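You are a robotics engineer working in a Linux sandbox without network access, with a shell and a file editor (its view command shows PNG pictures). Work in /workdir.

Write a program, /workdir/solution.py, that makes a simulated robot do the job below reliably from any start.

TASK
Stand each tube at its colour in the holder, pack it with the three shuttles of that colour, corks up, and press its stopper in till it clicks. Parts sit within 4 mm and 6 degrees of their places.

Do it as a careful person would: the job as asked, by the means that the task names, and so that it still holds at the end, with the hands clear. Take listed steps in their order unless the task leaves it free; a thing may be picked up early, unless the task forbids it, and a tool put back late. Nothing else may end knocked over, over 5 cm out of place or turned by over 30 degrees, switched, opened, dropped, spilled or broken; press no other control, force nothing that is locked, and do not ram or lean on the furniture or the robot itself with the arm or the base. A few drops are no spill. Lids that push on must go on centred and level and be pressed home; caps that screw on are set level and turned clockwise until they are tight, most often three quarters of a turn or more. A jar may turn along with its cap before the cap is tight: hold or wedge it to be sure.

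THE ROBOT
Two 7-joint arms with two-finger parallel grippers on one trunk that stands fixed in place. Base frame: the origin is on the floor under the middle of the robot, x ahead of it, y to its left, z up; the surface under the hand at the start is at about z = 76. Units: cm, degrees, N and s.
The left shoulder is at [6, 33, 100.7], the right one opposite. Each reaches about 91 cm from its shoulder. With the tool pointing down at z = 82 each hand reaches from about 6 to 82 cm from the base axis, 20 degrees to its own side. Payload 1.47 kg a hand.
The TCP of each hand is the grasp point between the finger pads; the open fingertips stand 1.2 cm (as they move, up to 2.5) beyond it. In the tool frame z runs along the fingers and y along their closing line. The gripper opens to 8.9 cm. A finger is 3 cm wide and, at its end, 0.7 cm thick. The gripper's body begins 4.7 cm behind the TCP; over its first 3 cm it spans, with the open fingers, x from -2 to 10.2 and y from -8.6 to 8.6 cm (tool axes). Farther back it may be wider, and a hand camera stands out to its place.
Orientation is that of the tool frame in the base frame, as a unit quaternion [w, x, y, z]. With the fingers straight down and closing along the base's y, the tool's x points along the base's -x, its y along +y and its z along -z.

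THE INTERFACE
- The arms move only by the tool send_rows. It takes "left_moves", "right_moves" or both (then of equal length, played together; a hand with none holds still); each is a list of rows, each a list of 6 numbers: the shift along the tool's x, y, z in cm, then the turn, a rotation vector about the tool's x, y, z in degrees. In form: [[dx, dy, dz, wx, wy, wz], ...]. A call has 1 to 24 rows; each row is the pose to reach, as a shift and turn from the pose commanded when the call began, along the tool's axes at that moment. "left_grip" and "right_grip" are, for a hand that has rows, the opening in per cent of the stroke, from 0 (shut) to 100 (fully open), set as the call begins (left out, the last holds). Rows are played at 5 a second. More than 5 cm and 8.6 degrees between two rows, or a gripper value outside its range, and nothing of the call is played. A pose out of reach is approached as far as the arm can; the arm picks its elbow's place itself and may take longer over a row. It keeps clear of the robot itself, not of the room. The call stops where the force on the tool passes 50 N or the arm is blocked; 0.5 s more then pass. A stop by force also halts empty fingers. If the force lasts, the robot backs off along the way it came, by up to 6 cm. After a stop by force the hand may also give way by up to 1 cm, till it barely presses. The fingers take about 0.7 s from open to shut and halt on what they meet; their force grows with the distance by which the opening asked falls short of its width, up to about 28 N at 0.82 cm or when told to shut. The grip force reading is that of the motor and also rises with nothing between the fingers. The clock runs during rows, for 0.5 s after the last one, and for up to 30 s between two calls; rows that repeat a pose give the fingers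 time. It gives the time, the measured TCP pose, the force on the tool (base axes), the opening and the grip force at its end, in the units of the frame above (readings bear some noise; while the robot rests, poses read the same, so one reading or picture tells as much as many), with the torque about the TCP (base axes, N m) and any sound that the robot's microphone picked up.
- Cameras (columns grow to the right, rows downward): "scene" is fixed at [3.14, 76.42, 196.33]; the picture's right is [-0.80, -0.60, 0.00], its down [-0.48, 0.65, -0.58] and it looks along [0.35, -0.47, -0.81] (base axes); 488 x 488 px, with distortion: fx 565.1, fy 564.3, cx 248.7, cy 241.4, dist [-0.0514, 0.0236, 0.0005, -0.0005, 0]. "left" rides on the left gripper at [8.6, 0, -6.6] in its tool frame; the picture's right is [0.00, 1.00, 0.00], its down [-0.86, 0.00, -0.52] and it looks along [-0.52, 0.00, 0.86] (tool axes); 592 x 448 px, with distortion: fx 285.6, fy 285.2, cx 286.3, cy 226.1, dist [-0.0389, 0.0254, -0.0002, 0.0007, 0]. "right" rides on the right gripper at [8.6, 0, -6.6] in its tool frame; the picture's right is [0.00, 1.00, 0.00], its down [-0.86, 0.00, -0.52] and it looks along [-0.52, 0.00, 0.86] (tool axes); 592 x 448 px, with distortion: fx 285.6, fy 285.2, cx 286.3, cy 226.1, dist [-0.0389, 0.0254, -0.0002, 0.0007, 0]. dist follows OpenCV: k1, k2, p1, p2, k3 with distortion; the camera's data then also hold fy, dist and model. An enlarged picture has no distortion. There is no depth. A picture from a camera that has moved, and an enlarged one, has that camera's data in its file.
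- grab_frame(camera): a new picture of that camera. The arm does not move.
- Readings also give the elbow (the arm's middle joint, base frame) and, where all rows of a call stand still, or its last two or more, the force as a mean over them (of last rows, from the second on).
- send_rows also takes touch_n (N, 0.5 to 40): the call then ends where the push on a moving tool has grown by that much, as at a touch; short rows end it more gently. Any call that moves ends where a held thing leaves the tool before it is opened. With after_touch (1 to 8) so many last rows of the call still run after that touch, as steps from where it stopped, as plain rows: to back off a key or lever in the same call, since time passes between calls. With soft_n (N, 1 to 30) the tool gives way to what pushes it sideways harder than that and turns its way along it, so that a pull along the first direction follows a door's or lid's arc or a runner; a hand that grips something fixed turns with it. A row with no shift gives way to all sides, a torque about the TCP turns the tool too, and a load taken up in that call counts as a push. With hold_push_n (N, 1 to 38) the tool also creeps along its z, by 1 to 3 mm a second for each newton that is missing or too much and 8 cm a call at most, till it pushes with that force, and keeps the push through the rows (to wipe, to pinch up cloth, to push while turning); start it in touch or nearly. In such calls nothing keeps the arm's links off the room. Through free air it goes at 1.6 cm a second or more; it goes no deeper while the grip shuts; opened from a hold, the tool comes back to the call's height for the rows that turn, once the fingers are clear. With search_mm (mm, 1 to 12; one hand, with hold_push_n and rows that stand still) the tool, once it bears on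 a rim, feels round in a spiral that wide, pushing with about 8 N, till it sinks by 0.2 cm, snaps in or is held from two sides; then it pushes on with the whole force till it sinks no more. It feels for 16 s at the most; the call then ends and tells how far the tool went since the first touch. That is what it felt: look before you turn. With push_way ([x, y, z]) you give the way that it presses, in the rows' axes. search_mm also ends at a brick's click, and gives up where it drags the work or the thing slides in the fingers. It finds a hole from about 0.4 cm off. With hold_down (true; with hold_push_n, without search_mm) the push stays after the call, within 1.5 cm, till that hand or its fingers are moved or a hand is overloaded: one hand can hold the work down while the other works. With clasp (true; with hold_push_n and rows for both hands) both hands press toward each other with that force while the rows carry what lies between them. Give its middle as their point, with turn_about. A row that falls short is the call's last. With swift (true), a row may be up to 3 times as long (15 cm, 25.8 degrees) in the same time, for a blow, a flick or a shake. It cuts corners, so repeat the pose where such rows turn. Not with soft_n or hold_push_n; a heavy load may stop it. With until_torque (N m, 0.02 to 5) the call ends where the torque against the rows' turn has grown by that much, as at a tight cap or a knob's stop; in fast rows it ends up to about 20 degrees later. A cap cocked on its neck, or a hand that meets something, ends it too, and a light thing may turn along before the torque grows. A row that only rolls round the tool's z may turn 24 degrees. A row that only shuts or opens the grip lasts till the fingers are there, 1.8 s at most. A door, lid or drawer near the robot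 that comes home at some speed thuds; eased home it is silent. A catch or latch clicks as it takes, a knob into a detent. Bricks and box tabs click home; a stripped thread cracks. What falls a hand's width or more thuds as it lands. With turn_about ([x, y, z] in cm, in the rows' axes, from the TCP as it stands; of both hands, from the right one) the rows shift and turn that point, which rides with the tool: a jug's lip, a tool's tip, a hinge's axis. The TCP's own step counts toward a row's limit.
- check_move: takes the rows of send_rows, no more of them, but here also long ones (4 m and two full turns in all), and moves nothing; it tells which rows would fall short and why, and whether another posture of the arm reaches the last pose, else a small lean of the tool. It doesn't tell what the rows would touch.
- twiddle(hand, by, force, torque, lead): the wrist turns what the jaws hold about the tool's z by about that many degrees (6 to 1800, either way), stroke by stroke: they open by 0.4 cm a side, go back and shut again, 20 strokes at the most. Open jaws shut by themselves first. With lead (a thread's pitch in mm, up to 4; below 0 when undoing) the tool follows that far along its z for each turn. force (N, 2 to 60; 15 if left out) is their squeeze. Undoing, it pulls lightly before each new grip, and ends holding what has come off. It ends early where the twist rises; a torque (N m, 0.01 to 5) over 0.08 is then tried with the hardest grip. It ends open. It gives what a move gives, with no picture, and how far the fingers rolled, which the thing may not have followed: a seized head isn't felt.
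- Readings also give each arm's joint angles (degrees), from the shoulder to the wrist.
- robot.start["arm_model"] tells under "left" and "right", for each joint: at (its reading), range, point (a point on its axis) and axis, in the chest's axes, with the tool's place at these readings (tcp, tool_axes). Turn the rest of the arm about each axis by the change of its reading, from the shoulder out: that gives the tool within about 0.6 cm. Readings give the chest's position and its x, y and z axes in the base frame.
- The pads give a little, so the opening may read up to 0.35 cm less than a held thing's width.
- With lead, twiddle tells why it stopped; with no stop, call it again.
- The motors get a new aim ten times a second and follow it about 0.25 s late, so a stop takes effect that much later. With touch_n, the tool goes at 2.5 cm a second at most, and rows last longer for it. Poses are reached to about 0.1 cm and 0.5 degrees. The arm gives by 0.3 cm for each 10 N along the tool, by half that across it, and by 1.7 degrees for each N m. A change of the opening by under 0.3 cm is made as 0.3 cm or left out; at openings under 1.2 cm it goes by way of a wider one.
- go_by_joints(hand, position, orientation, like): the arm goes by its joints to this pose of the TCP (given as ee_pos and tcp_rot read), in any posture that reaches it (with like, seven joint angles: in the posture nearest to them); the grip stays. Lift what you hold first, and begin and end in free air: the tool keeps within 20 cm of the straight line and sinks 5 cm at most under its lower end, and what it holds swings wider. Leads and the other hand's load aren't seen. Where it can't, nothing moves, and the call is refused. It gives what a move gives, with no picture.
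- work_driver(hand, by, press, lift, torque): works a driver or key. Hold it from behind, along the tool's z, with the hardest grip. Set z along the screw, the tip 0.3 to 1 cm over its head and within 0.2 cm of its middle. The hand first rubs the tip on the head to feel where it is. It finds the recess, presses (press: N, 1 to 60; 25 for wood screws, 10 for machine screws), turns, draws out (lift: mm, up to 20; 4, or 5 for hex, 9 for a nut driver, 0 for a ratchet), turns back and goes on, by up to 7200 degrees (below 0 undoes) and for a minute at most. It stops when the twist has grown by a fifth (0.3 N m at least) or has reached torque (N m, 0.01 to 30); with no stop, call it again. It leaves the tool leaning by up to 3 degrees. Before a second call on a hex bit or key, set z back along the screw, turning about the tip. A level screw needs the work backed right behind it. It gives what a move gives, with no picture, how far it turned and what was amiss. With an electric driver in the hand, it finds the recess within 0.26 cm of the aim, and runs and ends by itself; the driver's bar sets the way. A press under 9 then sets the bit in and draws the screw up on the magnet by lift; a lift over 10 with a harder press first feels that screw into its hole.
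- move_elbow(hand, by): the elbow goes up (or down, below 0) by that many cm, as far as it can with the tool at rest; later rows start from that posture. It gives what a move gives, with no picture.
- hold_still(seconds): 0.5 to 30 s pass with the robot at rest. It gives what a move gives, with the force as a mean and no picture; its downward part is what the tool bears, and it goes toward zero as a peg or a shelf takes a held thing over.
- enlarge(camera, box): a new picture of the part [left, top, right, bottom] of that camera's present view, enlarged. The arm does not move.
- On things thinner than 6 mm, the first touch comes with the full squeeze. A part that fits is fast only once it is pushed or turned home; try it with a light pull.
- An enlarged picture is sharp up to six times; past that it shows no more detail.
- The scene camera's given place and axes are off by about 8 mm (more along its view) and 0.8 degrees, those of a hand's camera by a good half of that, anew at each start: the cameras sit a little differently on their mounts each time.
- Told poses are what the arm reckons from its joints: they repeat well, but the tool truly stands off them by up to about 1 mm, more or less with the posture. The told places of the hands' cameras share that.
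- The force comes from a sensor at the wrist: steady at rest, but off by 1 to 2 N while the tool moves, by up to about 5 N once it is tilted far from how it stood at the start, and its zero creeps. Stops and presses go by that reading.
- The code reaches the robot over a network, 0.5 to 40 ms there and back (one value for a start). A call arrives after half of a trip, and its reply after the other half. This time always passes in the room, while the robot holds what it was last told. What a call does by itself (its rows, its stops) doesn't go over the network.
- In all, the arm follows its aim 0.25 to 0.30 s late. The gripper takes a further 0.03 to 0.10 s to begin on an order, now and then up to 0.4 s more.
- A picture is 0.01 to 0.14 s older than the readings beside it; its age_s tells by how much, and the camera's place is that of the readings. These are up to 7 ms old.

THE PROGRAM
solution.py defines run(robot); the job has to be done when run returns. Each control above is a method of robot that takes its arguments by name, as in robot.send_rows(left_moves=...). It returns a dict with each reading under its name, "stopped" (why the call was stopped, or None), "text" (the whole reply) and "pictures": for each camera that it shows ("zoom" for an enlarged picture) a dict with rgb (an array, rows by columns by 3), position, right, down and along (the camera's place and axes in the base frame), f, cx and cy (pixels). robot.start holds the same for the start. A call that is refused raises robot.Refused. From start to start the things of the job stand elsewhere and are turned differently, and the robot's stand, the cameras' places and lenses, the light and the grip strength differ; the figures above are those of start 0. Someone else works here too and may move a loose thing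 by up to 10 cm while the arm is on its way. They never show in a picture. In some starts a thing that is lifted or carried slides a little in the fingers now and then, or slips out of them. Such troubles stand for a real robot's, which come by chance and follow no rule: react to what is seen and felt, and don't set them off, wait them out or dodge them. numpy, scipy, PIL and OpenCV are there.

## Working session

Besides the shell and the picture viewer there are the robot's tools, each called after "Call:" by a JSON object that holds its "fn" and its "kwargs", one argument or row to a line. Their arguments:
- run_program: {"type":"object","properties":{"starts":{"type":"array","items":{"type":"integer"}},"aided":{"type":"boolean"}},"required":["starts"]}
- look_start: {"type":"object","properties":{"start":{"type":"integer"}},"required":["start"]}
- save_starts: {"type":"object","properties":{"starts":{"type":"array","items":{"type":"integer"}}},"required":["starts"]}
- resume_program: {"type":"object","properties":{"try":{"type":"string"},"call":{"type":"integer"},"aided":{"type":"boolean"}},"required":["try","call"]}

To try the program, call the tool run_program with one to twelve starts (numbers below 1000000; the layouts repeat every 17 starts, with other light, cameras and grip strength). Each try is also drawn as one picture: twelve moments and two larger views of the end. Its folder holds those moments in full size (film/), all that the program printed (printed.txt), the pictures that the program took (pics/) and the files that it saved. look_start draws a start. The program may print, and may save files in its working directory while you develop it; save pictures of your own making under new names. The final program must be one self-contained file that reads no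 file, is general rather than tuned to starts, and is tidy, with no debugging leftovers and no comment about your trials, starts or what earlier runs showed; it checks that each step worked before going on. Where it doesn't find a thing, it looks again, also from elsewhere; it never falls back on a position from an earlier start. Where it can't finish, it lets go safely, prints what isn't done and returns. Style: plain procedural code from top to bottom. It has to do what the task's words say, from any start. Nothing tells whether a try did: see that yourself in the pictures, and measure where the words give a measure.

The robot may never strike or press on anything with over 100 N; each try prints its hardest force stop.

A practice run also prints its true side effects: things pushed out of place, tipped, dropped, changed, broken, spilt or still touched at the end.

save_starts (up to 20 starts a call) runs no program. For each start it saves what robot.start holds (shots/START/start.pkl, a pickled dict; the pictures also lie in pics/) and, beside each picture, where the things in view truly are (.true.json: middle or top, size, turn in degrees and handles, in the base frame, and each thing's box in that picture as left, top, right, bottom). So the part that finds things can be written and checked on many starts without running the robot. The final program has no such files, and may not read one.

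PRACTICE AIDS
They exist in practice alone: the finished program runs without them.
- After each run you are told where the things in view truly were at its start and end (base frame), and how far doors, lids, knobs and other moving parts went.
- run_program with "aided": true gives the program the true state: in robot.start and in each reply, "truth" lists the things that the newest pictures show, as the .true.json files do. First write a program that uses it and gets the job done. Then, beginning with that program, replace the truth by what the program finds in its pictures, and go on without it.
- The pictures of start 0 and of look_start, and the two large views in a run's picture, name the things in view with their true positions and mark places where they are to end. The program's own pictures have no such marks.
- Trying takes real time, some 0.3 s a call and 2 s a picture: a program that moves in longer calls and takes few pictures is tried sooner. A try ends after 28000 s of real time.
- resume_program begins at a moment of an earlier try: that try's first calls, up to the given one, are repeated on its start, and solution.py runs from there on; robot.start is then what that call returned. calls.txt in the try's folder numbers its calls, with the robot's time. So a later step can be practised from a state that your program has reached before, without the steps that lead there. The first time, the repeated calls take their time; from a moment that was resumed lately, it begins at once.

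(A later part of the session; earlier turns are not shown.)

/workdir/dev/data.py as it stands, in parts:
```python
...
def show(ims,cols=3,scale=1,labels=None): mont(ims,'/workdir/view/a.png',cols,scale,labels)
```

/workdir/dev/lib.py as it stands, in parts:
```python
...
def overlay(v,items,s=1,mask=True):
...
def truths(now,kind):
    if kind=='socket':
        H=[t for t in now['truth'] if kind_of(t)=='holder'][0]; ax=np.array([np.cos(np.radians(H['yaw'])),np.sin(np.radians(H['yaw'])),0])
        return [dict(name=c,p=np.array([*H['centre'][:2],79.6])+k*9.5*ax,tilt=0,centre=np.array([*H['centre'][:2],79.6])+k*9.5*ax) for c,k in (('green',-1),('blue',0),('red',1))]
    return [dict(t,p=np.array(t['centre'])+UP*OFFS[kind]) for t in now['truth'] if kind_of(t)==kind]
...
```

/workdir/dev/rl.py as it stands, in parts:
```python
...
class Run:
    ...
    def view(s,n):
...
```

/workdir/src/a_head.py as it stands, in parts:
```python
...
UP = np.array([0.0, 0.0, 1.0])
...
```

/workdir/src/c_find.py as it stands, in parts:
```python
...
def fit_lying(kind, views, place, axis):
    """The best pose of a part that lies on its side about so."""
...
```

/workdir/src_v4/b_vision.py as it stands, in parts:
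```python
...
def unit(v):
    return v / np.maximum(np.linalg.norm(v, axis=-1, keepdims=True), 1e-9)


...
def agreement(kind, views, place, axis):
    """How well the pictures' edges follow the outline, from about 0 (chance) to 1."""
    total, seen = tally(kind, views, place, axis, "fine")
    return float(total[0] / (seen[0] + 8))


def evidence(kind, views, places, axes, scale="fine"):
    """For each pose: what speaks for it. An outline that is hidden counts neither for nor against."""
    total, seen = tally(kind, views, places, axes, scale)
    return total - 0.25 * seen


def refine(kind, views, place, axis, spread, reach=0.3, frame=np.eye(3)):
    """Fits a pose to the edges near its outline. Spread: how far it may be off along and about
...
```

```bash
cd /workdir; head -c 29000 src/e_job.py
```

```text
# ---------------------------------------------------------------- the steps of the job

def survey(job):
    """Looks over the table with both hands, each time from other places, and notes where everything is."""
    views, aside = [], [(0, 0), (-4, 5), (2, -5)][job["surveys"] % 3]
    job["surveys"] += 1
    for arm in job["arms"]:
        shots = []
        for station in SURVEY:
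            glide(arm, survey_pose(arm, station, aside), grip=15)
            shots.append(take_picture(arm))
        park(arm)
        if arm["mount"] is None:
            arm["mount"] = calibrate([shot[0] for shot in shots])
        if arm["mount"] is not None:
            views += [make_view(picture, arm["mount"], *tool) for picture, *tool in shots]
    if any(arm["mount"] is None for arm in job["arms"]):
        raise Setback("a hand's camera couldn't be set against the table")

    def search(kind, height, count):
        return find_standing(kind, views, np.array([62, 5, height]), np.array([28, 64]), count)

    for socket in search("socket", HOLDER_TOP, 5)[::-1]:
        if socket["colour"] and socket["colour"] not in job["stood"]:
            job["sockets"][socket["colour"]] = socket["place"]
    tubes = list(job["stood"].values())
    for tube in search("tube", BOARD + FOOT["tube"], 5):
        if all(np.linalg.norm(tube["place"] - other["place"]) > 5 for other in tubes):
            tubes.append(tube)
    job["parts"] = (tubes + search("shuttle", BOARD + FOOT["shuttle"], 16)
                    + search("stopper", BOARD + FOOT["stopper"], 7))
    for tube in job["stood"].values():
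        stopper = fit_standing("stopper", facing(views, tube["place"]), tube["place"] + 0.5 * UP)
        if stopper["score"] > 0.47:
            job["parts"].append(stopper)
    for tube in tubes:
        views = [blot_out(view, "tube", tube["place"], UP) for view in views]

    def short(kind, colour, needed):
        return sum(not doubtful(part, 0.12) for part in loose(job, kind, colour)) < needed

    for kind, colour in product(RESTS, COLOURS):
        if short(kind, colour, lacking(job, kind, colour)):
            job["parts"] += find_lying(kind, colour, views, np.array([58, 10]), np.array([34, 75]), 14)
    if any(short("shuttle", colour, lacking(job, "shuttle", colour)) for colour in COLOURS):
        job["parts"] += search("shuttle", STACKED, 5)
    if short("stopper", None, 3 - len(job["closed"])):
        job["parts"] += search("upturned", BOARD + 1.4, 6)
    job["parts"] = [part for forms in FORMS.values()
                    for part in distinct([part for part in job["parts"] if part["kind"] in forms])]


def doubtful(part, margin=0.04):
    return (part["score"] < SURE[part["kind"]] + margin or part["kind"] in RESTS and part["colour"] is None
            or part["kind"] == "shuttle" and 17 < lean(part["axis"]) < 45)


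def loose(job, kind, colour):
    """The parts of this kind that may be of this colour and are yet to be placed."""
    done = [tube["place"] for name, tube in job["stood"].items() if kind != "stopper" or name in job["closed"]]
    return [part for part in job["parts"] if part["kind"] in FORMS[kind] and part["colour"] in (colour, None)
            and misses(job, part) < 3 and all(np.linalg.norm((part["place"] - place)[:2]) > 3 for place in done)]


def look_closely(arm, part, tcp, frame):
    """Two views of a part: from aside, and from 6 cm over this pose."""
    ahead, above = unit(frame[:, 0] * [1, 1, 0]), at_height(tcp, max(CLEAR + 3.5, tcp[2] + 7))
    ends = part["place"], part["place"] - FOOT[part["kind"]] * part["axis"] * (1 if lies(part) else 0.5)
    travel(arm, above - 7 * ahead + 8 * np.cross(ahead, UP) * SIDE[arm["hand"]], frame, grip=GRIPS[part["kind"]]["wide"])
    first = look(arm, *ends, room=6)
    move(arm, (above, frame), (tcp + 6 * UP, frame))
    return [first, look(arm, *ends[:1 + lies(part)], room=4)]


def take(job, arm, part, held, heading):
    """From above a part: brings the fingers round it, grips it and lifts it off."""
    kind, grip = part["kind"], GRIPS[part["kind"]]
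    tcp, frame = hand_pose(held, part["place"], part["axis"], heading)
    move(arm, (tcp + (7 * UP if lies(part) else 4 * part["axis"]), frame))
    if move(arm, (tcp, frame), step=1, touch_n=4):
        if np.linalg.norm(arm["aim"][0] - tcp) > 0.4:
            raise Setback(f"the fingers met something beside the {kind}")
        shift(arm, 0.25 * UP)
    view = look(arm, part["place"], part["place"] - FOOT[kind] * part["axis"], room=3.6)
    places = part["place"] + box_points((-0.4, -0.4, 0), (0.4, 0.4, 0), 0.1)
    seen = best_fit(kind, [view], places, part["axis"], (0.2, 0.2, 0.1, 1, 1, 1))
    if agreement(kind, [view], *seen) < 0.25:
        raise Setback(f"the {kind} isn't between the fingers")
    squeeze(arm, grip["shut"])
    if abs(reading(arm, "opening") - grip["width"]) > 0.25:
        raise Setback(f"the fingers didn't close on the {kind}")
    arm["held"] = dict(part=part, pose=held, heading=heading)
    job["parts"] = [other for other in job["parts"] if other is not part]
    shift(arm, 3 * UP, step=1.5, rest=0)


def pick_up(job, part, spot, leave_out=None):
    """Looks at a standing part closely, takes it and lifts it, to go to a spot. Gives the arm that holds
    it, or None if the part turns out to be of another colour."""
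    kind = part["kind"]
    job["misses"].append(part["place"])
    arm, held, heading = plan_grip(job, part, at_height(spot, SEATED[kind]), leave_out)
    views = look_closely(arm, part, *hand_pose(held, part["place"], part["axis"], heading))
    found = distinct(find_standing(kind, views, part["place"], 1.5, 2) + [fit_standing(kind, views, part["place"])])[0]
    if found["score"] < SURE[kind]:
        raise Setback(f"the {kind} isn't where it was")
    if found["colour"] not in (None, part["colour"]):
        part["colour"] = found["colour"]
        return None
    if part["colour"] is None and kind != "stopper":
        raise Setback(f"the {kind}'s colour doesn't show")
    part.update(place=found["place"], axis=found["axis"])
    take(job, arm, part, held, heading)
    job["misses"].pop()
    if lean(part["axis"]) < 3 and kind != "stopper" and part["place"][2] < BOARD + FOOT[kind] + 1:
        job["spare"].append(part["place"] - FOOT[kind] * UP)
    return arm


def lift_fallen(job, part):
    """Takes a part that lies to a spare place. The hand turns on its way through a middle pose."""
    kind = part["kind"]
    job["misses"].append(part["place"])
    arm = plan_lift(job, part)[0]
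    middle = at_height(part["place"] - FOOT[kind] / 2 * part["axis"], CLEAR - 2)
    views = look_closely(arm, part, middle, hand_frame(bearing(arm, middle), 30 if middle[0] > 45 else 5))
    if kind == "upturned":
        found = distinct([fit_standing(either, views, part["place"]) for either in FORMS["stopper"]])[0]
    else:
        found = fit_lying(kind, views, part["place"], part["axis"])
        found["place"][2] = max(found["place"][2], RESTS[kind][0][0])
    if found["score"] < SURE[kind] or found["kind"] != kind:
        raise Setback(f"the fallen {kind} isn't where it was")
    part.update(place=found["place"], axis=found["axis"])
    job["misses"][-1] = part["place"]
    looked, (arm, held, heading, (tcp, frame), put) = arm, plan_lift(job, part)
    if looked is not arm:
        park(looked)
    between = survey_pose(arm, MIDWAY)
    start, axes = hand_pose(held, part["place"], part["axis"], heading)
    glide(arm, between, (at_height(start, CLEAR + 3.5), axes), grip=GRIPS[kind]["snug"])
    take(job, arm, part, held, heading)
    glide(arm, (at_height(start, CLEAR + 3.5), axes), between, (at_height(tcp, CLEAR + 12), frame))
    glide(arm, (tcp + 2 * UP, frame))
    shift(arm, -2.3 * UP, step=0.4, touch_n=2.5)
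    let_go(arm, GRIPS[kind]["wide"])
    job["parts"].append(put)
    glide(arm, (at_height(tcp, CLEAR + 8), frame), between)
    park(arm)


def foot_error(view, held, kind, mouth):
    """How far the mouth lies, across, from the foot of the held part."""
    foot = view["tcp"] + view["frame"] @ (held[0] - FOOT[kind] * held[1])
    return (mouth - foot) * [1, 1, 0]


def line_up(job, arm, target, mouth, leave_out):
    """Brings the held part upright over a socket's or tube's mouth, its foot 0.8 cm above it. Gives
    the mouth's place as it is seen now."""
    grasp, kind = arm["held"], arm["held"]["part"]["kind"]
    stand = FOOT[kind] * UP
    for _ in range(4):
        heading = best_heading(job, arm, kind, grasp["pose"], at_height(mouth, SEATED[kind]), UP, leave_out)[1]
        if heading is None:
            raise Setback(f"no room for the hand at the {target}")
        tcp, frame = hand_pose(grasp["pose"], at_height(mouth, CLEAR) + stand, UP, heading)
        ahead, views = unit(frame[:, 0] * [1, 1, 0]), []
        for offset in (6 * np.cross(ahead, UP) * -SIDE[arm["hand"]] - 7 * ahead, -8 * ahead):
            travel(arm, tcp + offset, frame, hang=tcp[2] - CLEAR)
            views.append(look(arm, mouth, tcp + offset + frame @ grasp["pose"][0], room=4))
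        held, score = fit_held(kind, views, grasp["pose"])
        if score < 0.25:
            continue
        swung, grasp["pose"] = lean(held[1], grasp["pose"][1]), held
        views = [blot_out(view, kind, view["tcp"] + frame @ held[0], frame @ held[1]) for view in views]
        mouth = find_mouth(target, views, mouth)
        if swung > 6:
            continue
        tcp, frame = hand_pose(held, mouth + stand + 0.8 * UP, UP, heading)
        move(arm, (at_height(tcp, arm["aim"][0][2]), frame), (tcp, frame))
        view = look(arm, mouth, mouth + stand, room=3.7)
        views.append(blot_out(view, kind, view["tcp"] + frame @ held[0], frame @ held[1]))
        mouth = find_mouth(target, views, mouth)
        error = foot_error(view, held, kind, mouth)
        if np.linalg.norm(foot_error(view, fit_held(kind, [view], held)[0], kind, mouth) - error) < 0.25:
            shift(arm, error)
            return mouth
    raise Setback(f"the {kind} couldn't be lined up with the {target}")


def lower_in(job, arm, target, mouth, leave_out, depth, enough, touch):
    """Lowers the held part into a mouth, by this depth or till it touches at least so far in. If it
    catches on the edge, it is tried a millimetre to each side."""
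    for attempt in range(3):
        mouth = line_up(job, arm, target, mouth, leave_out)
        hover, frame = arm["aim"]
        for turn in np.radians([0, 120, 240, 0]) + 0.7 * attempt:
            shift(arm, -(depth + 0.8) * UP, step=0.5, touch_n=touch)
            if hover[2] - 0.8 - arm["aim"][0][2] > enough:
                return mouth
            move(arm, (hover + [0.11 * np.cos(turn), 0.11 * np.sin(turn), 0], frame))
    raise Setback(f"the part kept catching on the {target}'s edge")


def let_go(arm, grip):
    squeeze(arm, grip)
    arm["held"] = None


def look_down(arm, place, back):
    """A view from above, with the camera so far behind a place."""
    frame = arm["aim"][1]
    spot = place - frame @ arm["lens"]["at"] - back * unit(frame[:, 0] * [1, 1, 0])
    move(arm, (at_height(arm["aim"][0], CLEAR + 4.5), frame))
    move(arm, (at_height(spot, CLEAR + 4.5), frame), grip=95, rest=2)
    return look(arm, place, room=4.2)


def count_inside(arm, mouth):
    """Looks into a tube and gives how many shuttles it holds."""
    views = [look_down(arm, mouth, 1.5), look_down(arm, mouth, -1.5)]
    return count_corks(views, find_mouth("rim", views, mouth))


def stand_tube(job, tube, colour):
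    arm = pick_up(job, tube, job["sockets"][colour])
    if arm is None:
        return
    socket = lower_in(job, arm, "socket", job["sockets"][colour], None, 3.0, 1.9, 5)
    let_go(arm, 92)
    place = find_mouth("rim", [look_down(arm, at_height(socket, RIM), 0)], at_height(socket, RIM))
    if np.linalg.norm((place - socket)[:2]) > 0.8:
        raise Setback(f"the {colour} tube doesn't stand in its socket")
    job["stood"][colour] = dict(tube, place=place, axis=UP, colour=colour)
    job["parts"].append(job["stood"][colour])
    park(arm)


def pack_shuttle(job, shuttle, colour):
    tube = job["stood"][colour]
    arm = pick_up(job, shuttle, tube["place"], tube)
    if arm is None:
        return
    tube["place"] = lower_in(job, arm, "rim", tube["place"], tube, 6.6, 3.0, 3)
    let_go(arm, 38)
    if count_inside(arm, tube["place"]) < 3 and job["packed"][colour] == 2:
        raise Setback(f"the {colour} tube doesn't look full")
    job["packed"][colour] += 1
    park(arm)


def recount(job, colour):
    """With no shuttle of its colour left on the table, a tube may be full after all."""
    tube = job["stood"][colour]
    arm, held, heading = plan_grip(job, dict(tube, kind="stopper"), tube["place"], tube)
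    tcp, frame = hand_pose(held, at_height(tube["place"], CLEAR + 3), UP, heading)
    travel(arm, tcp, frame, grip=38)
    if count_inside(arm, tube["place"]) == 3:
        job["packed"][colour] = 3
    park(arm)


def close_tube(job, stopper, colour):
    tube = job["stood"][colour]
    arm = pick_up(job, stopper, tube["place"], tube)
    mouth = lower_in(job, arm, "rim", tube["place"], tube, 1.2, 0.3, 4)
    clicked = "snap" in arm["reply"]["text"]
    for _ in range(14):
        shift(arm, -0.3 * UP)
        clicked = clicked or "snap" in arm["reply"]["text"]
        if reading(arm, "contact_force")[2] > (24 if clicked else 36):
            break
    shift(arm, (measured(arm)[0][2] - arm["aim"][0][2]) * UP)
    if not clicked:
        raise Setback(f"the {colour} tube's stopper didn't click")
    let_go(arm, 48)
    job["closed"].add(colour)
    job["parts"] += find_standing("stopper", [look_down(arm, mouth, 0)], at_height(mouth, SEATED["stopper"]), 1.0, 1)
    park(arm)


def clear_hands(job):
    """Puts back what a hand still holds, opens the fingers and parks the arms."""
    for arm in job["arms"]:
        held = arm["held"]
        if held and abs(reading(arm, "opening") - GRIPS[held["part"]["kind"]]["width"]) < 0.15:
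            part = held["part"]
            tcp, frame = hand_pose(held["pose"], part["place"], part["axis"], held["heading"])
            travel(arm, tcp + 2 * UP, frame, hang=FOOT[part["kind"]] + 2)
            shift(arm, -2.2 * UP, step=0.5, touch_n=3)
        let_go(arm, min(reading(arm, "opening") / 0.089 + 16, 100))
        park(arm)


def lacking(job, kind, colour):
    """How many parts of this kind a colour can take now."""
    if kind == "tube":
        return int(colour in job["sockets"] and colour not in job["stood"])
    if kind == "shuttle":
        return (3 - job["packed"][colour]) * (colour in job["stood"])
    return int(job["packed"][colour] == 3 and colour not in job["closed"])


def work(job):
    """Does every step that can be done with the parts that were found. Of each kind it takes the untried
    and sure ones first, standing before fallen ones, and those on top of others before the nearest."""
    def rank(choice):
        part, colour = choice
        return (misses(job, part), doubtful(part), lies(part), part["place"][2] < STACKED - 1,
                job["packed"][colour], part["place"][0])

    for kind, step in (("tube", stand_tube), ("shuttle", pack_shuttle), ("stopper", close_tube)):
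        for colour in COLOURS:
            if kind == "stopper" and lacking(job, "shuttle", colour):
                recount(job, colour)
        while True:
            choices = [(part, colour) for colour in COLOURS if lacking(job, kind, colour)
                       for part in loose(job, kind, colour)]
            if not choices:
                break
            part, colour = min(choices, key=rank)
            if lies(part):
                lift_fallen(job, part)
            else:
                step(job, part, colour)


def steps_done(job):
    return len(job["stood"]) + sum(job["packed"].values()) + len(job["closed"])


def run(robot):
    job = dict(arms=[unfold(robot, hand) for hand in SIDE], surveys=0, sockets={}, parts=[], misses=[], spare=[],
               stood={}, packed=dict.fromkeys(COLOURS, 0), closed=set())
    idle = 0
    while len(job["closed"]) < 3 and idle < 7:
        before = steps_done(job)
        try:
            clear_hands(job)
            survey(job)
            work(job)
        except (Setback, robot.Refused) as setback:
            print("setback:", setback)
        idle = 0 if steps_done(job) > before else idle + 1
    try:
        clear_hands(job)
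    except (Setback, robot.Refused) as setback:
        print("setback:", setback)
    for colour in COLOURS:
        if colour not in job["closed"]:
            print(f"not done: the {colour} tube", "stands" if colour in job["stood"] else "isn't",
                  f"in the holder, holds {job['packed'][colour]} of 3 shuttles and isn't closed")
```

```bash
cd /workdir; cat dev/t41.py; cat dev/rl.py; cat dev/state.py; cat dev/x_state.py | head -50; cat src/z_dev.py; cat dev/x_slip.py; ls runs | tail -30
```

```text
from rl import *
r=Run('024_start166'); r.files=r.files[-len(r.shots):]
ims=[]
for n in (15,28):
    v=r.view(n); P=r.shots[n-1]; p=np.array([77.7,25.25,79.45]); f=fit_lying('tube',[r.view(n-2),r.view(n-1)],p,unit(np.array([np.cos(-0.26),np.sin(-0.26),0]))); print(f)
    places=f['place']+box_points((-0.4,-0.4,0),(0.4,0.4,0),0.1); s=best_fit('tube',[v],places,f['axis'],(0.2,0.2,0.1,1,1,1)); print(s,agreement('tube',[v],*s),tally('tube',[v],*s,'fine'))
    ims.append(overlay(v,[('tube',f['place'],f['axis'])]))
show(ims,2,1,['a','b'])
from lib import *
import glob
class Run:
    def __init__(s,name):
        s.dir=glob.glob(f'/workdir/runs/{name}')[0]; d=pickle.load(open(s.dir+'/log.pkl','rb')); s.log=d['log']; s.start=d['start']
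        s.X=dict(zip(('left','right'),d['mounts'] or [])); s.shots={}; now=s.start
        s.files=sorted((f for f in glob.glob(s.dir+'/pics/*.png') if not os.path.basename(f).startswith('000')),key=lambda f:int(os.path.basename(f).split('_')[0]))
        for l in s.log:
            if 'now' not in l: continue
            if 'time' in l['now']: now=l['now']
            if l['pics']: s.shots[l['n']]=dict(l,now=dict(now,truth=l['now'].get('truth',[])),cam=l['kw']['camera'])
        s.files=s.files[len(s.files)-len(s.shots):]
    def pic(s,n):
        l=s.shots[n]; p=dict(list(l['pics'].values())[0]); p['rgb']=np.ascontiguousarray(cv2.imread(s.files[n-1])[...,::-1]); return p
    def view(s,n):
        l=s.shots[n]; h=l['cam']; p=s.pic(n)
        if not hasattr(s,'lens'):
            import json; s.lens={}
            for g in SIDE if os.path.exists(f'{s.dir}/pics/000_left.json') else []:
                q=json.load(open(f'{s.dir}/pics/000_{g}.json')); A=np.column_stack([q['right'],q['down'],q['along']]); t,R,_=tool(s.start,g); s.lens[g]=(R.T@(q['position']-t),R.T@A)
            for m,k in s.shots.items():
                if 'unfold' in k['stack']:
                    g=k['cam']; c=camera(s.pic(m),np.zeros(6)); t,R,_=tool(k['now'],g); s.lens[g]=(R.T@(c['at']-t),R.T@c['axes'])
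        R=camera(p,np.zeros(6))['axes']@s.lens[h][1].T
        return make_view(p,s.X[h],p['position']-R@s.lens[h][0],R,l['now'][h+'_opening'])
    def fns(s,name): return [l for l in s.log if l.get('fn')==name]
    def truth(s,n,kind): return truths(s.shots[n]['now'],kind)
if __name__=='__main__':
    r=Run(sys.argv[1]); idx=eval(sys.argv[2]); ims=[]
    for n in idx:
        v=r.view(n); it=[]
        for l in r.fns('fit_held'):
            if l['n']==n: (p,a),sc=l['res']; it.append((l['args'][0],v['tcp']+v['frame']@p,v['frame']@a))
        im=overlay(v,it); k=float(sys.argv[4])/max(im.shape); ims.append(cv2.resize(im,None,fx=k,fy=k,interpolation=cv2.INTER_AREA))
    show(ims,int(sys.argv[3]),1,[f"{n} {r.shots[n]['stack'][-3]}" for n in idx])
# builds solution.py that takes up the job state of tries at their end (chosen by the holder's place)
from rl import *
import re,subprocess
S=[]
for name in sys.argv[1:]:
    r=Run(name); txt=open(r.dir+'/printed.txt').read(); so={t['name']:t['p'].round(2).tolist() for t in truths(r.start,'socket')}
    packed=dict.fromkeys(COLOURS,3); stood=list(COLOURS); closed=set(COLOURS)
    for c,st,n in re.findall(r"the (\w+) tube (stands|isn't) in the holder, holds (\d)",txt):
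        packed[c]=int(n); closed.discard(c)
        if st!='stands': stood.remove(c)
    spare=[(u['p']-FOOT[k]*UP).round(2).tolist() for k in('tube','shuttle') for u in truths(r.start,k) if u['tilt']<3 and (k=='tube' or packed[[c for c in COLOURS if c in u['name']][0]]>0)]
    S.append(dict(so=so,packed=packed,stood=stood,closed=closed,spare=spare)); print(name,open(r.dir+'/calls.txt').read().split('\n')[-2],packed,stood,closed)
open('x_state.py','w').write('''
_S = %r
def _run(robot):
    job = dict(arms=[unfold(robot, hand) for hand in SIDE], surveys=0, parts=[], misses=[])
    H = [t for t in robot.start["truth"] if "holder" in t["name"]][0]["centre"]
    s = min(_S, key=lambda s: np.linalg.norm(np.array(s["so"]["blue"][:2]) - H[:2]))
    job.update(sockets={c: np.array(p) for c, p in s["so"].items()}, spare=[at_height(p, BOARD) for p in s["spare"]], packed=s["packed"], closed=s["closed"])
    job["stood"] = {c: dict(kind="tube", colour=c, place=at_height(job["sockets"][c], RIM), axis=UP, score=0.7) for c in s["stood"]}
    idle = 0
    while len(job["closed"]) < 3 and idle < 3:
        before = steps_done(job)
        try:
            clear_hands(job); survey(job); work(job)
        except (Setback, robot.Refused) as setback: print("setback:", setback)
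        idle = 0 if steps_done(job) > before else idle + 1
    clear_hands(job); print(steps_done(job))
'''%S)
subprocess.run(['./build.sh','state'])

_S = [{'so': {'green': [66.86, 17.21, 79.6], 'blue': [58.4, 12.9, 79.6], 'red': [49.94, 8.59, 79.6]}, 'packed': {'red': 3, 'green': 0, 'blue': 2}, 'stood': ['red', 'blue'], 'closed': set(), 'spare': [[64.7, 38.5, 76.8], [63.6, 57.4, 76.8], [64.2, 48.0, 76.8], [53.4, -16.1, 76.75], [63.5, -7.5, 76.75], [73.2, -23.8, 76.75], [55.1, -27.0, 76.75], [63.7, -15.3, 76.75], [71.3, -7.3, 76.75]]}, {'so': {'green': [50.97, 0.9, 79.6], 'blue': [57.8, -5.7, 79.6], 'red': [64.63, -12.3, 79.6]}, 'packed': {'red': 3, 'green': 3, 'blue': 3}, 'stood': ['red', 'green', 'blue'], 'closed': {'green', 'red'}, 'spare': [[63.2, 16.8, 76.8], [64.0, 35.7, 76.8], [63.6, 26.2, 76.8], [55.2, -26.7, 76.75], [63.0, -42.3, 76.75], [70.8, -34.5, 76.75], [55.2, -34.5, 76.75], [63.0, -26.7, 76.75], [72.7, -43.0, 76.75], [55.2, -42.3, 76.75], [63.0, -34.5, 76.75], [74.0, -26.1, 76.75]]}, {'so': {'green': [61.53, 1.74, 79.6], 'blue': [56.5, 9.8, 79.6], 'red': [51.47, 17.86, 79.6]}, 'packed': {'red': 3, 'green': 3, 'blue': 3}, 'stood': ['red', 'green', 'blue'], 'closed': {'green', 'red'}, 'spare': [[59.3, 32.6, 76.8], [57.4, 54.9, 76.8], [58.9, 42.1, 76.8], [51.2, -12.2, 76.75], [67.1, -19.3, 76.75], [51.5, -20.0, 76.75], [59.0, -11.8, 76.75], [51.9, -27.8, 76.75], [59.3, -19.6, 76.75], [66.7, -11.5, 76.75]]}, {'so': {'green': [71.61, 19.81, 79.6], 'blue': [63.3, 15.2, 79.6], 'red': [54.99, 10.59, 79.6]}, 'packed': {'red': 3, 'green': 2, 'blue': 2}, 'stood': ['red', 'green', 'blue'], 'closed': set(), 'spare': [[68.5, 36.6, 76.8], [68.8, 55.6, 76.8], [68.6, 46.1, 76.8], [60.4, -5.0, 76.75], [68.0, -22.3, 76.75], [75.8, -14.5, 76.75], [58.5, -15.9, 76.75], [68.0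, -6.7, 76.75], [68.0, -14.5, 76.75]]}, {'so': {'green': [75.05, 1.29, 79.6], 'blue': [65.6, 0.3, 79.6], 'red': [56.15, -0.69, 79.6]}, 'packed': {'red': 3, 'green': 2, 'blue': 2}, 'stood': ['red', 'green', 'blue'], 'closed': set(), 'spare': [[68.5, 21.8, 76.8], [68.1, 40.8, 76.8], [68.3, 31.3, 76.8], [68.0, -37.3, 76.75], [78.9, -31.8, 76.75], [60.2, -29.5, 76.75], [65.6, -18.7, 76.75], [68.0, -29.5, 76.75], [78.0, -21.6, 76.75]]}]
def _run(robot):
    job = dict(arms=[unfold(robot, hand) for hand in SIDE], surveys=0, parts=[], misses=[])
    H = [t for t in robot.start["truth"] if "holder" in t["name"]][0]["centre"]
    s = min(_S, key=lambda s: np.linalg.norm(np.array(s["so"]["blue"][:2]) - H[:2]))
    job.update(sockets={c: np.array(p) for c, p in s["so"].items()}, spare=[at_height(p, BOARD) for p in s["spare"]], packed=s["packed"], closed=s["closed"])
    job["stood"] = {c: dict(kind="tube", colour=c, place=at_height(job["sockets"][c], RIM), axis=UP, score=0.7) for c in s["stood"]}
    idle = 0
    while len(job["closed"]) < 3 and idle < 3:
        before = steps_done(job)
        try:
            clear_hands(job); survey(job); work(job)
        except (Setback, robot.Refused) as setback: print("setback:", setback)
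        idle = 0 if steps_done(job) > before else idle + 1
    clear_hands(job); print(steps_done(job))


# ---- dev wrapper
import pickle, sys, time, traceback
_LOG, _OUT, _STATE = [], [], dict(n=0, call=0, reply={})
_run = run
def _say(*a): _OUT.append(f"[{_STATE['call']} t{_STATE['reply'].get('time', 0):.0f} p{_STATE['n']}] " + " ".join(str(x) for x in a))
def _fmt(v):
    if isinstance(v, dict) and "kind" in v: return f"<{v['kind']} {v['colour']} {np.round(v['place'], 2)} lean {lean(v['axis']):.1f} s{v['score']:.2f}>"
    if isinstance(v, dict): return v.get("hand", "{}")
    if isinstance(v, tuple) and len(v) == 2 and all(getattr(x, "shape", 0) == (3,) for x in v): return f"{np.round(v[0], 2)} p{np.degrees(np.arctan2(v[1][0], -v[1][2])):.1f} r{np.degrees(v[1][1]):.1f}"
    if isinstance(v, (list, tuple)): return "[" + ", ".join(_fmt(x) for x in v) + "]"
    if isinstance(v, np.ndarray): return str(np.round(v, 2)) if v.size < 7 else "M"
    if isinstance(v, (float, np.floating)): return f"{v:.2f}"
    return str(v)
class _Proxy:
    def __init__(s, r): s._r = r; s.start = r.start; s.Refused = r.Refused
    def __getattr__(s, name):
        def f(**kw):
            r = getattr(s._r, name)(**kw); _STATE["call"] += 1
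            pics = {k: {a: b for a, b in p.items() if a != "rgb"} for k, p in (r.get("pictures") or {}).items()}
            if pics: _STATE["n"] += 1
            if "time" in r: _STATE["reply"] = r
            stack = [f.name for f in traceback.extract_stack()[:-1] if not f.name.startswith(("_", "<"))]
            _LOG.append(dict(call=_STATE["call"], name=name, kw=kw, pics=pics, n=_STATE["n"], stack=stack[-6:], now={k: v for k, v in r.items() if k not in ("pictures", "text")}, heard=[l for l in r["text"].split("\n") if "heard" in l]))
            if r.get("stopped") and "row's line" not in r["stopped"]: _say("STOP", r["stopped"])
            if _LOG[-1]["heard"]: _say(_LOG[-1]["heard"])
            return r
        return f
def _trace(name, args=True):
    g = globals().get(name)
    if g is None: return
    def _w(*a, **k):
        if args == "pre": _say(">>", name, *[_fmt(x) for x in a[1:]])
        t = time.process_time()
        r = g(*a, **k)
        if args != "pre" and not (name == "find_standing" and len(a[1]) > 3): _say(name, *([_fmt(x) for x in a if isinstance(x, str)] if args else []), "->", _fmt(r))
        if name == "calibrate": _STATE.setdefault("mounts", []).append(r)
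        if name == "survey": _say("world", "%.1fs" % (time.process_time() - t), {k: v.round(2) for k, v in a[0]["sockets"].items()}, *["\n      " + _fmt(p) for p in a[0]["parts"]])
        _LOG.append(dict(fn=name, call=_STATE["call"], n=_STATE["n"], res=r if name in ("fit_held", "line_up", "lower_in", "count_corks", "find_standing") else None, args=[x for x in a if isinstance(x, (str, tuple, np.ndarray))]))
        return r
    _w.__name__ = name
    globals()[name] = _w
for _n in ("stand_tube", "pack_shuttle", "close_tube", "survey", "pick_up", "clear_hands", "recount", "lift_fallen"): _trace(_n, "pre")
for _n in ("calibrate", "plan_grip", "fit_held", "line_up", "lower_in", "count_corks", "find_standing", "plan_lift"): _trace(_n)
def _sb(self, *a):
    Exception.__init__(self, *a); _say("SETBACK", *a); _STATE.setdefault("sb", []).append(str(a[0])[:40])
Setback.__init__ = _sb
def run(robot):
    globals()["print"] = lambda *a: _say(*a) if a[0] == "setback:" else sys.stdout.write(" ".join(map(str, a)) + "\n")
    try: _run(_Proxy(robot))
    except Exception: _say(traceback.format_exc()); print(traceback.format_exc()[-120:])
    print([x[:28] for x in _STATE.get("sb", []) if not x.startswith("fake")][:6])
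    pickle.dump(dict(log=_LOG, mounts=_STATE.get("mounts"), start={k: v for k, v in robot.start.items() if k != "pictures"}), open("log.pkl", "wb")); open("out.txt", "w").write("\n".join(_OUT) + "\n")

# ---- test scenario: the whole job, with parts let go on the way
_line_up, _PLAN = line_up, {}
def line_up(job, arm, target, mouth, leave_out):
    part = arm["held"]["part"]; kind = part["kind"]; pose = arm["held"]["pose"]
    if not _PLAN:
        rng = np.random.default_rng(int(arm["robot"].start["pictures"]["left"]["rgb"].sum()))
        _PLAN.update(rng=rng, n=dict.fromkeys(FOOT, 0), tube={rng.integers(3)}, shuttle=set(rng.choice(9, 2, replace=False)), stopper={rng.integers(3)})
    rng = _PLAN["rng"]; _PLAN["n"][kind] += 1
    if _PLAN["n"][kind] - 1 not in _PLAN[kind]: return _line_up(job, arm, target, mouth, leave_out)
    heading = best_heading(job, arm, kind, pose, at_height(mouth, SEATED[kind]), UP, leave_out)[1]
    tcp, frame = hand_pose(pose, at_height(mouth, CLEAR) + FOOT[kind] * UP, UP, heading)
    ahead = unit(frame[:, 0] * [1, 1, 0])
    end = tcp + 6 * np.cross(ahead, UP) * -SIDE[arm["hand"]] - 7 * ahead
    start = at_height(arm["aim"][0], end[2])
    corner = np.array([min(start[0], end[0]), start[1] if start[0] > end[0] else end[1], end[2]])
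    u = rng.uniform(0.25, 0.95)
    a, b, u = (start, corner, u / 0.35) if u < 0.35 else (corner, end, (u - 0.35) / 0.65)
    at = a + u * (b - a)
    travel(arm, at, frame, hang=end[2] - CLEAR)
    move(arm, (at + 4 * unit(b - a + [0, 0.01, 0]), frame), step=4.5, grip=100)
    _say("DROPPED", kind, at.round(1))
    raise Setback("fake slip " + kind)
017_start133
017_start134
017_start135
017_start136
017_start137
017_start138
017_start139
017_start140
017_start141
017_start145
018_start150
018_start151
018_start152
018_start153
018_start154
018_start155
018_start156
018_start157
019_start160
019_start161
020_start162
020_start163
020_start164
020_start165
020_start166
020_start167
021_start160
022_start167
023_start160
024_start166
```

```bash
cd /workdir/dev; cat > t42.py <<'E'
from rl import *
r=Run('024_start166'); r.files=r.files[-len(r.shots):]
print([ (t['name'],t['p'].round(2),t.get('tilt')) for t in truths(r.start,'tube')])
for n in (15,28):
    vs=[r.view(n-2),r.view(n-1)]; p=np.array([77.7,25.25,79.45]); a=unit(np.array([np.cos(-0.26),np.sin(-0.26),0]))
    f=fit_lying('tube',vs,p,a); print(f, evidence('tube',vs,f['place'],f['axis']))
    print(' survey',evidence('tube',vs,p,a))
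    aside=unit(np.cross(UP,a)); own=np.column_stack([UP,aside,a])
    g=refine('tube',vs,p,a,(0.05,0.3,0.3,3,0.5,1),0.3,own); print(g,evidence('tube',vs,*g),agreement('tube',vs,*g))
    if n==15: show([overlay(v,[('tube',*g)]) for v in vs]+[overlay(v,[('tube',f['place'],f['axis'])]) for v in vs],2,1,['level','level','fit','fit'])
E
python3 t42.py; grep -n "lift_fallen\|SETBACK\|<tube" ../runs/024_start166/out.txt | head -20
```

```text
[('short green tube', array([70.3, 27.2, 87. ]), 90), ('short blue tube', array([58.4, 12.8, 92.4]), 0), ('short red tube', array([50.1,  8.5, 92.4]), 0)]
{'kind': 'tube', 'place': array([77.74, 25.1 , 80.78]), 'axis': array([ 0.95, -0.26,  0.18]), 'colour': 'green', 'score': 0.5580979160222579} [51.08]
 survey [37.41]
(array([77.69, 25.23, 79.44]), array([ 0.97, -0.25,  0.  ])) [59.08] 0.7480156763575292
{'kind': 'tube', 'place': array([77.77, 25.12, 80.6 ]), 'axis': array([ 0.95, -0.26,  0.18]), 'colour': 'green', 'score': 0.5164371138637593} [44.44]
 survey [34.82]
(array([77.67, 25.21, 79.44]), array([ 0.97, -0.25,  0.  ])) [58.47] 0.7425920009004767
6:      <tube red [49.94  8.59 92.4 ] lean 0.0 s0.70> 
7:      <tube blue [58.4 12.9 92.4] lean 0.0 s0.70> 
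8:      <tube green [77.69 25.25 79.43] lean 90.2 s0.65> 
16:[46 t1246 p12] >> lift_fallen <tube green [77.69 25.25 79.43] lean 90.2 s0.65>
17:[46 t1246 p12] plan_lift -> [left, [11.3  0.   4.6] p110.0 r0.0, -38.25, [[ 51.74 -16.51  80.78], M], <tube green [ 51.37 -16.61  92.38] lean 0.0 s0.65>]
18:[54 t1285 p14] plan_lift -> [left, [7.  0.  0.3] p88.0 r0.0, -39.41, [[ 53.06 -16.19  85.81], M], <tube green [ 51.37 -16.61  92.38] lean 0.0 s0.65>]
19:[62 t1300 p15] SETBACK the tube isn't between the fingers
24:      <tube red [49.94  8.59 92.4 ] lean 0.0 s0.70> 
25:      <tube blue [58.4 12.9 92.4] lean 0.0 s0.70> 
26:      <tube green [77.68 25.29 79.44] lean 90.3 s0.66> 
33:[109 t1351 p25] >> lift_fallen <tube green [77.68 25.29 79.44] lean 90.3 s0.66>
34:[109 t1351 p25] plan_lift -> [left, [11.3  0.   4.6] p110.0 r0.0, -37.97, [[ 51.74 -16.51  80.78], M], <tube green [ 51.37 -16.61  92.38] lean 0.0 s0.66>]
35:[117 t1391 p27] plan_lift -> [left, [7.  0.  0.3] p88.0 r0.0, -39.11, [[ 53.06 -16.19  85.81], M], <tube green [ 51.37 -16.61  92.38] lean 0.0 s0.66>]
36:[125 t1406 p28] SETBACK the tube isn't between the fingers
41:      <tube red [49.94  8.59 92.4 ] lean 0.0 s0.70> 
42:      <tube blue [58.4 12.9 92.4] lean 0.0 s0.70> 
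43:      <tube green [77.77 25.19 79.52] lean 88.9 s0.65> 
51:[170 t1455 p38] >> lift_fallen <tube green [77.77 25.19 79.52] lean 88.9 s0.65>
52:[170 t1455 p38] plan_lift -> [left, [11.3  0.   4.6] p110.0 r0.0, -26.66, [[ 51.74 -16.51  80.78], M], <tube green [ 51.37 -16.61  92.38] lean 0.0 s0.65>]
53:[177 t1493 p40] plan_lift -> [left, [7.  0.  0.3] p88.0 r0.0, -39.43, [[ 53.06 -16.19  85.81], M], <tube green [ 51.37 -16.61  92.38] lean 0.0 s0.65>]
```

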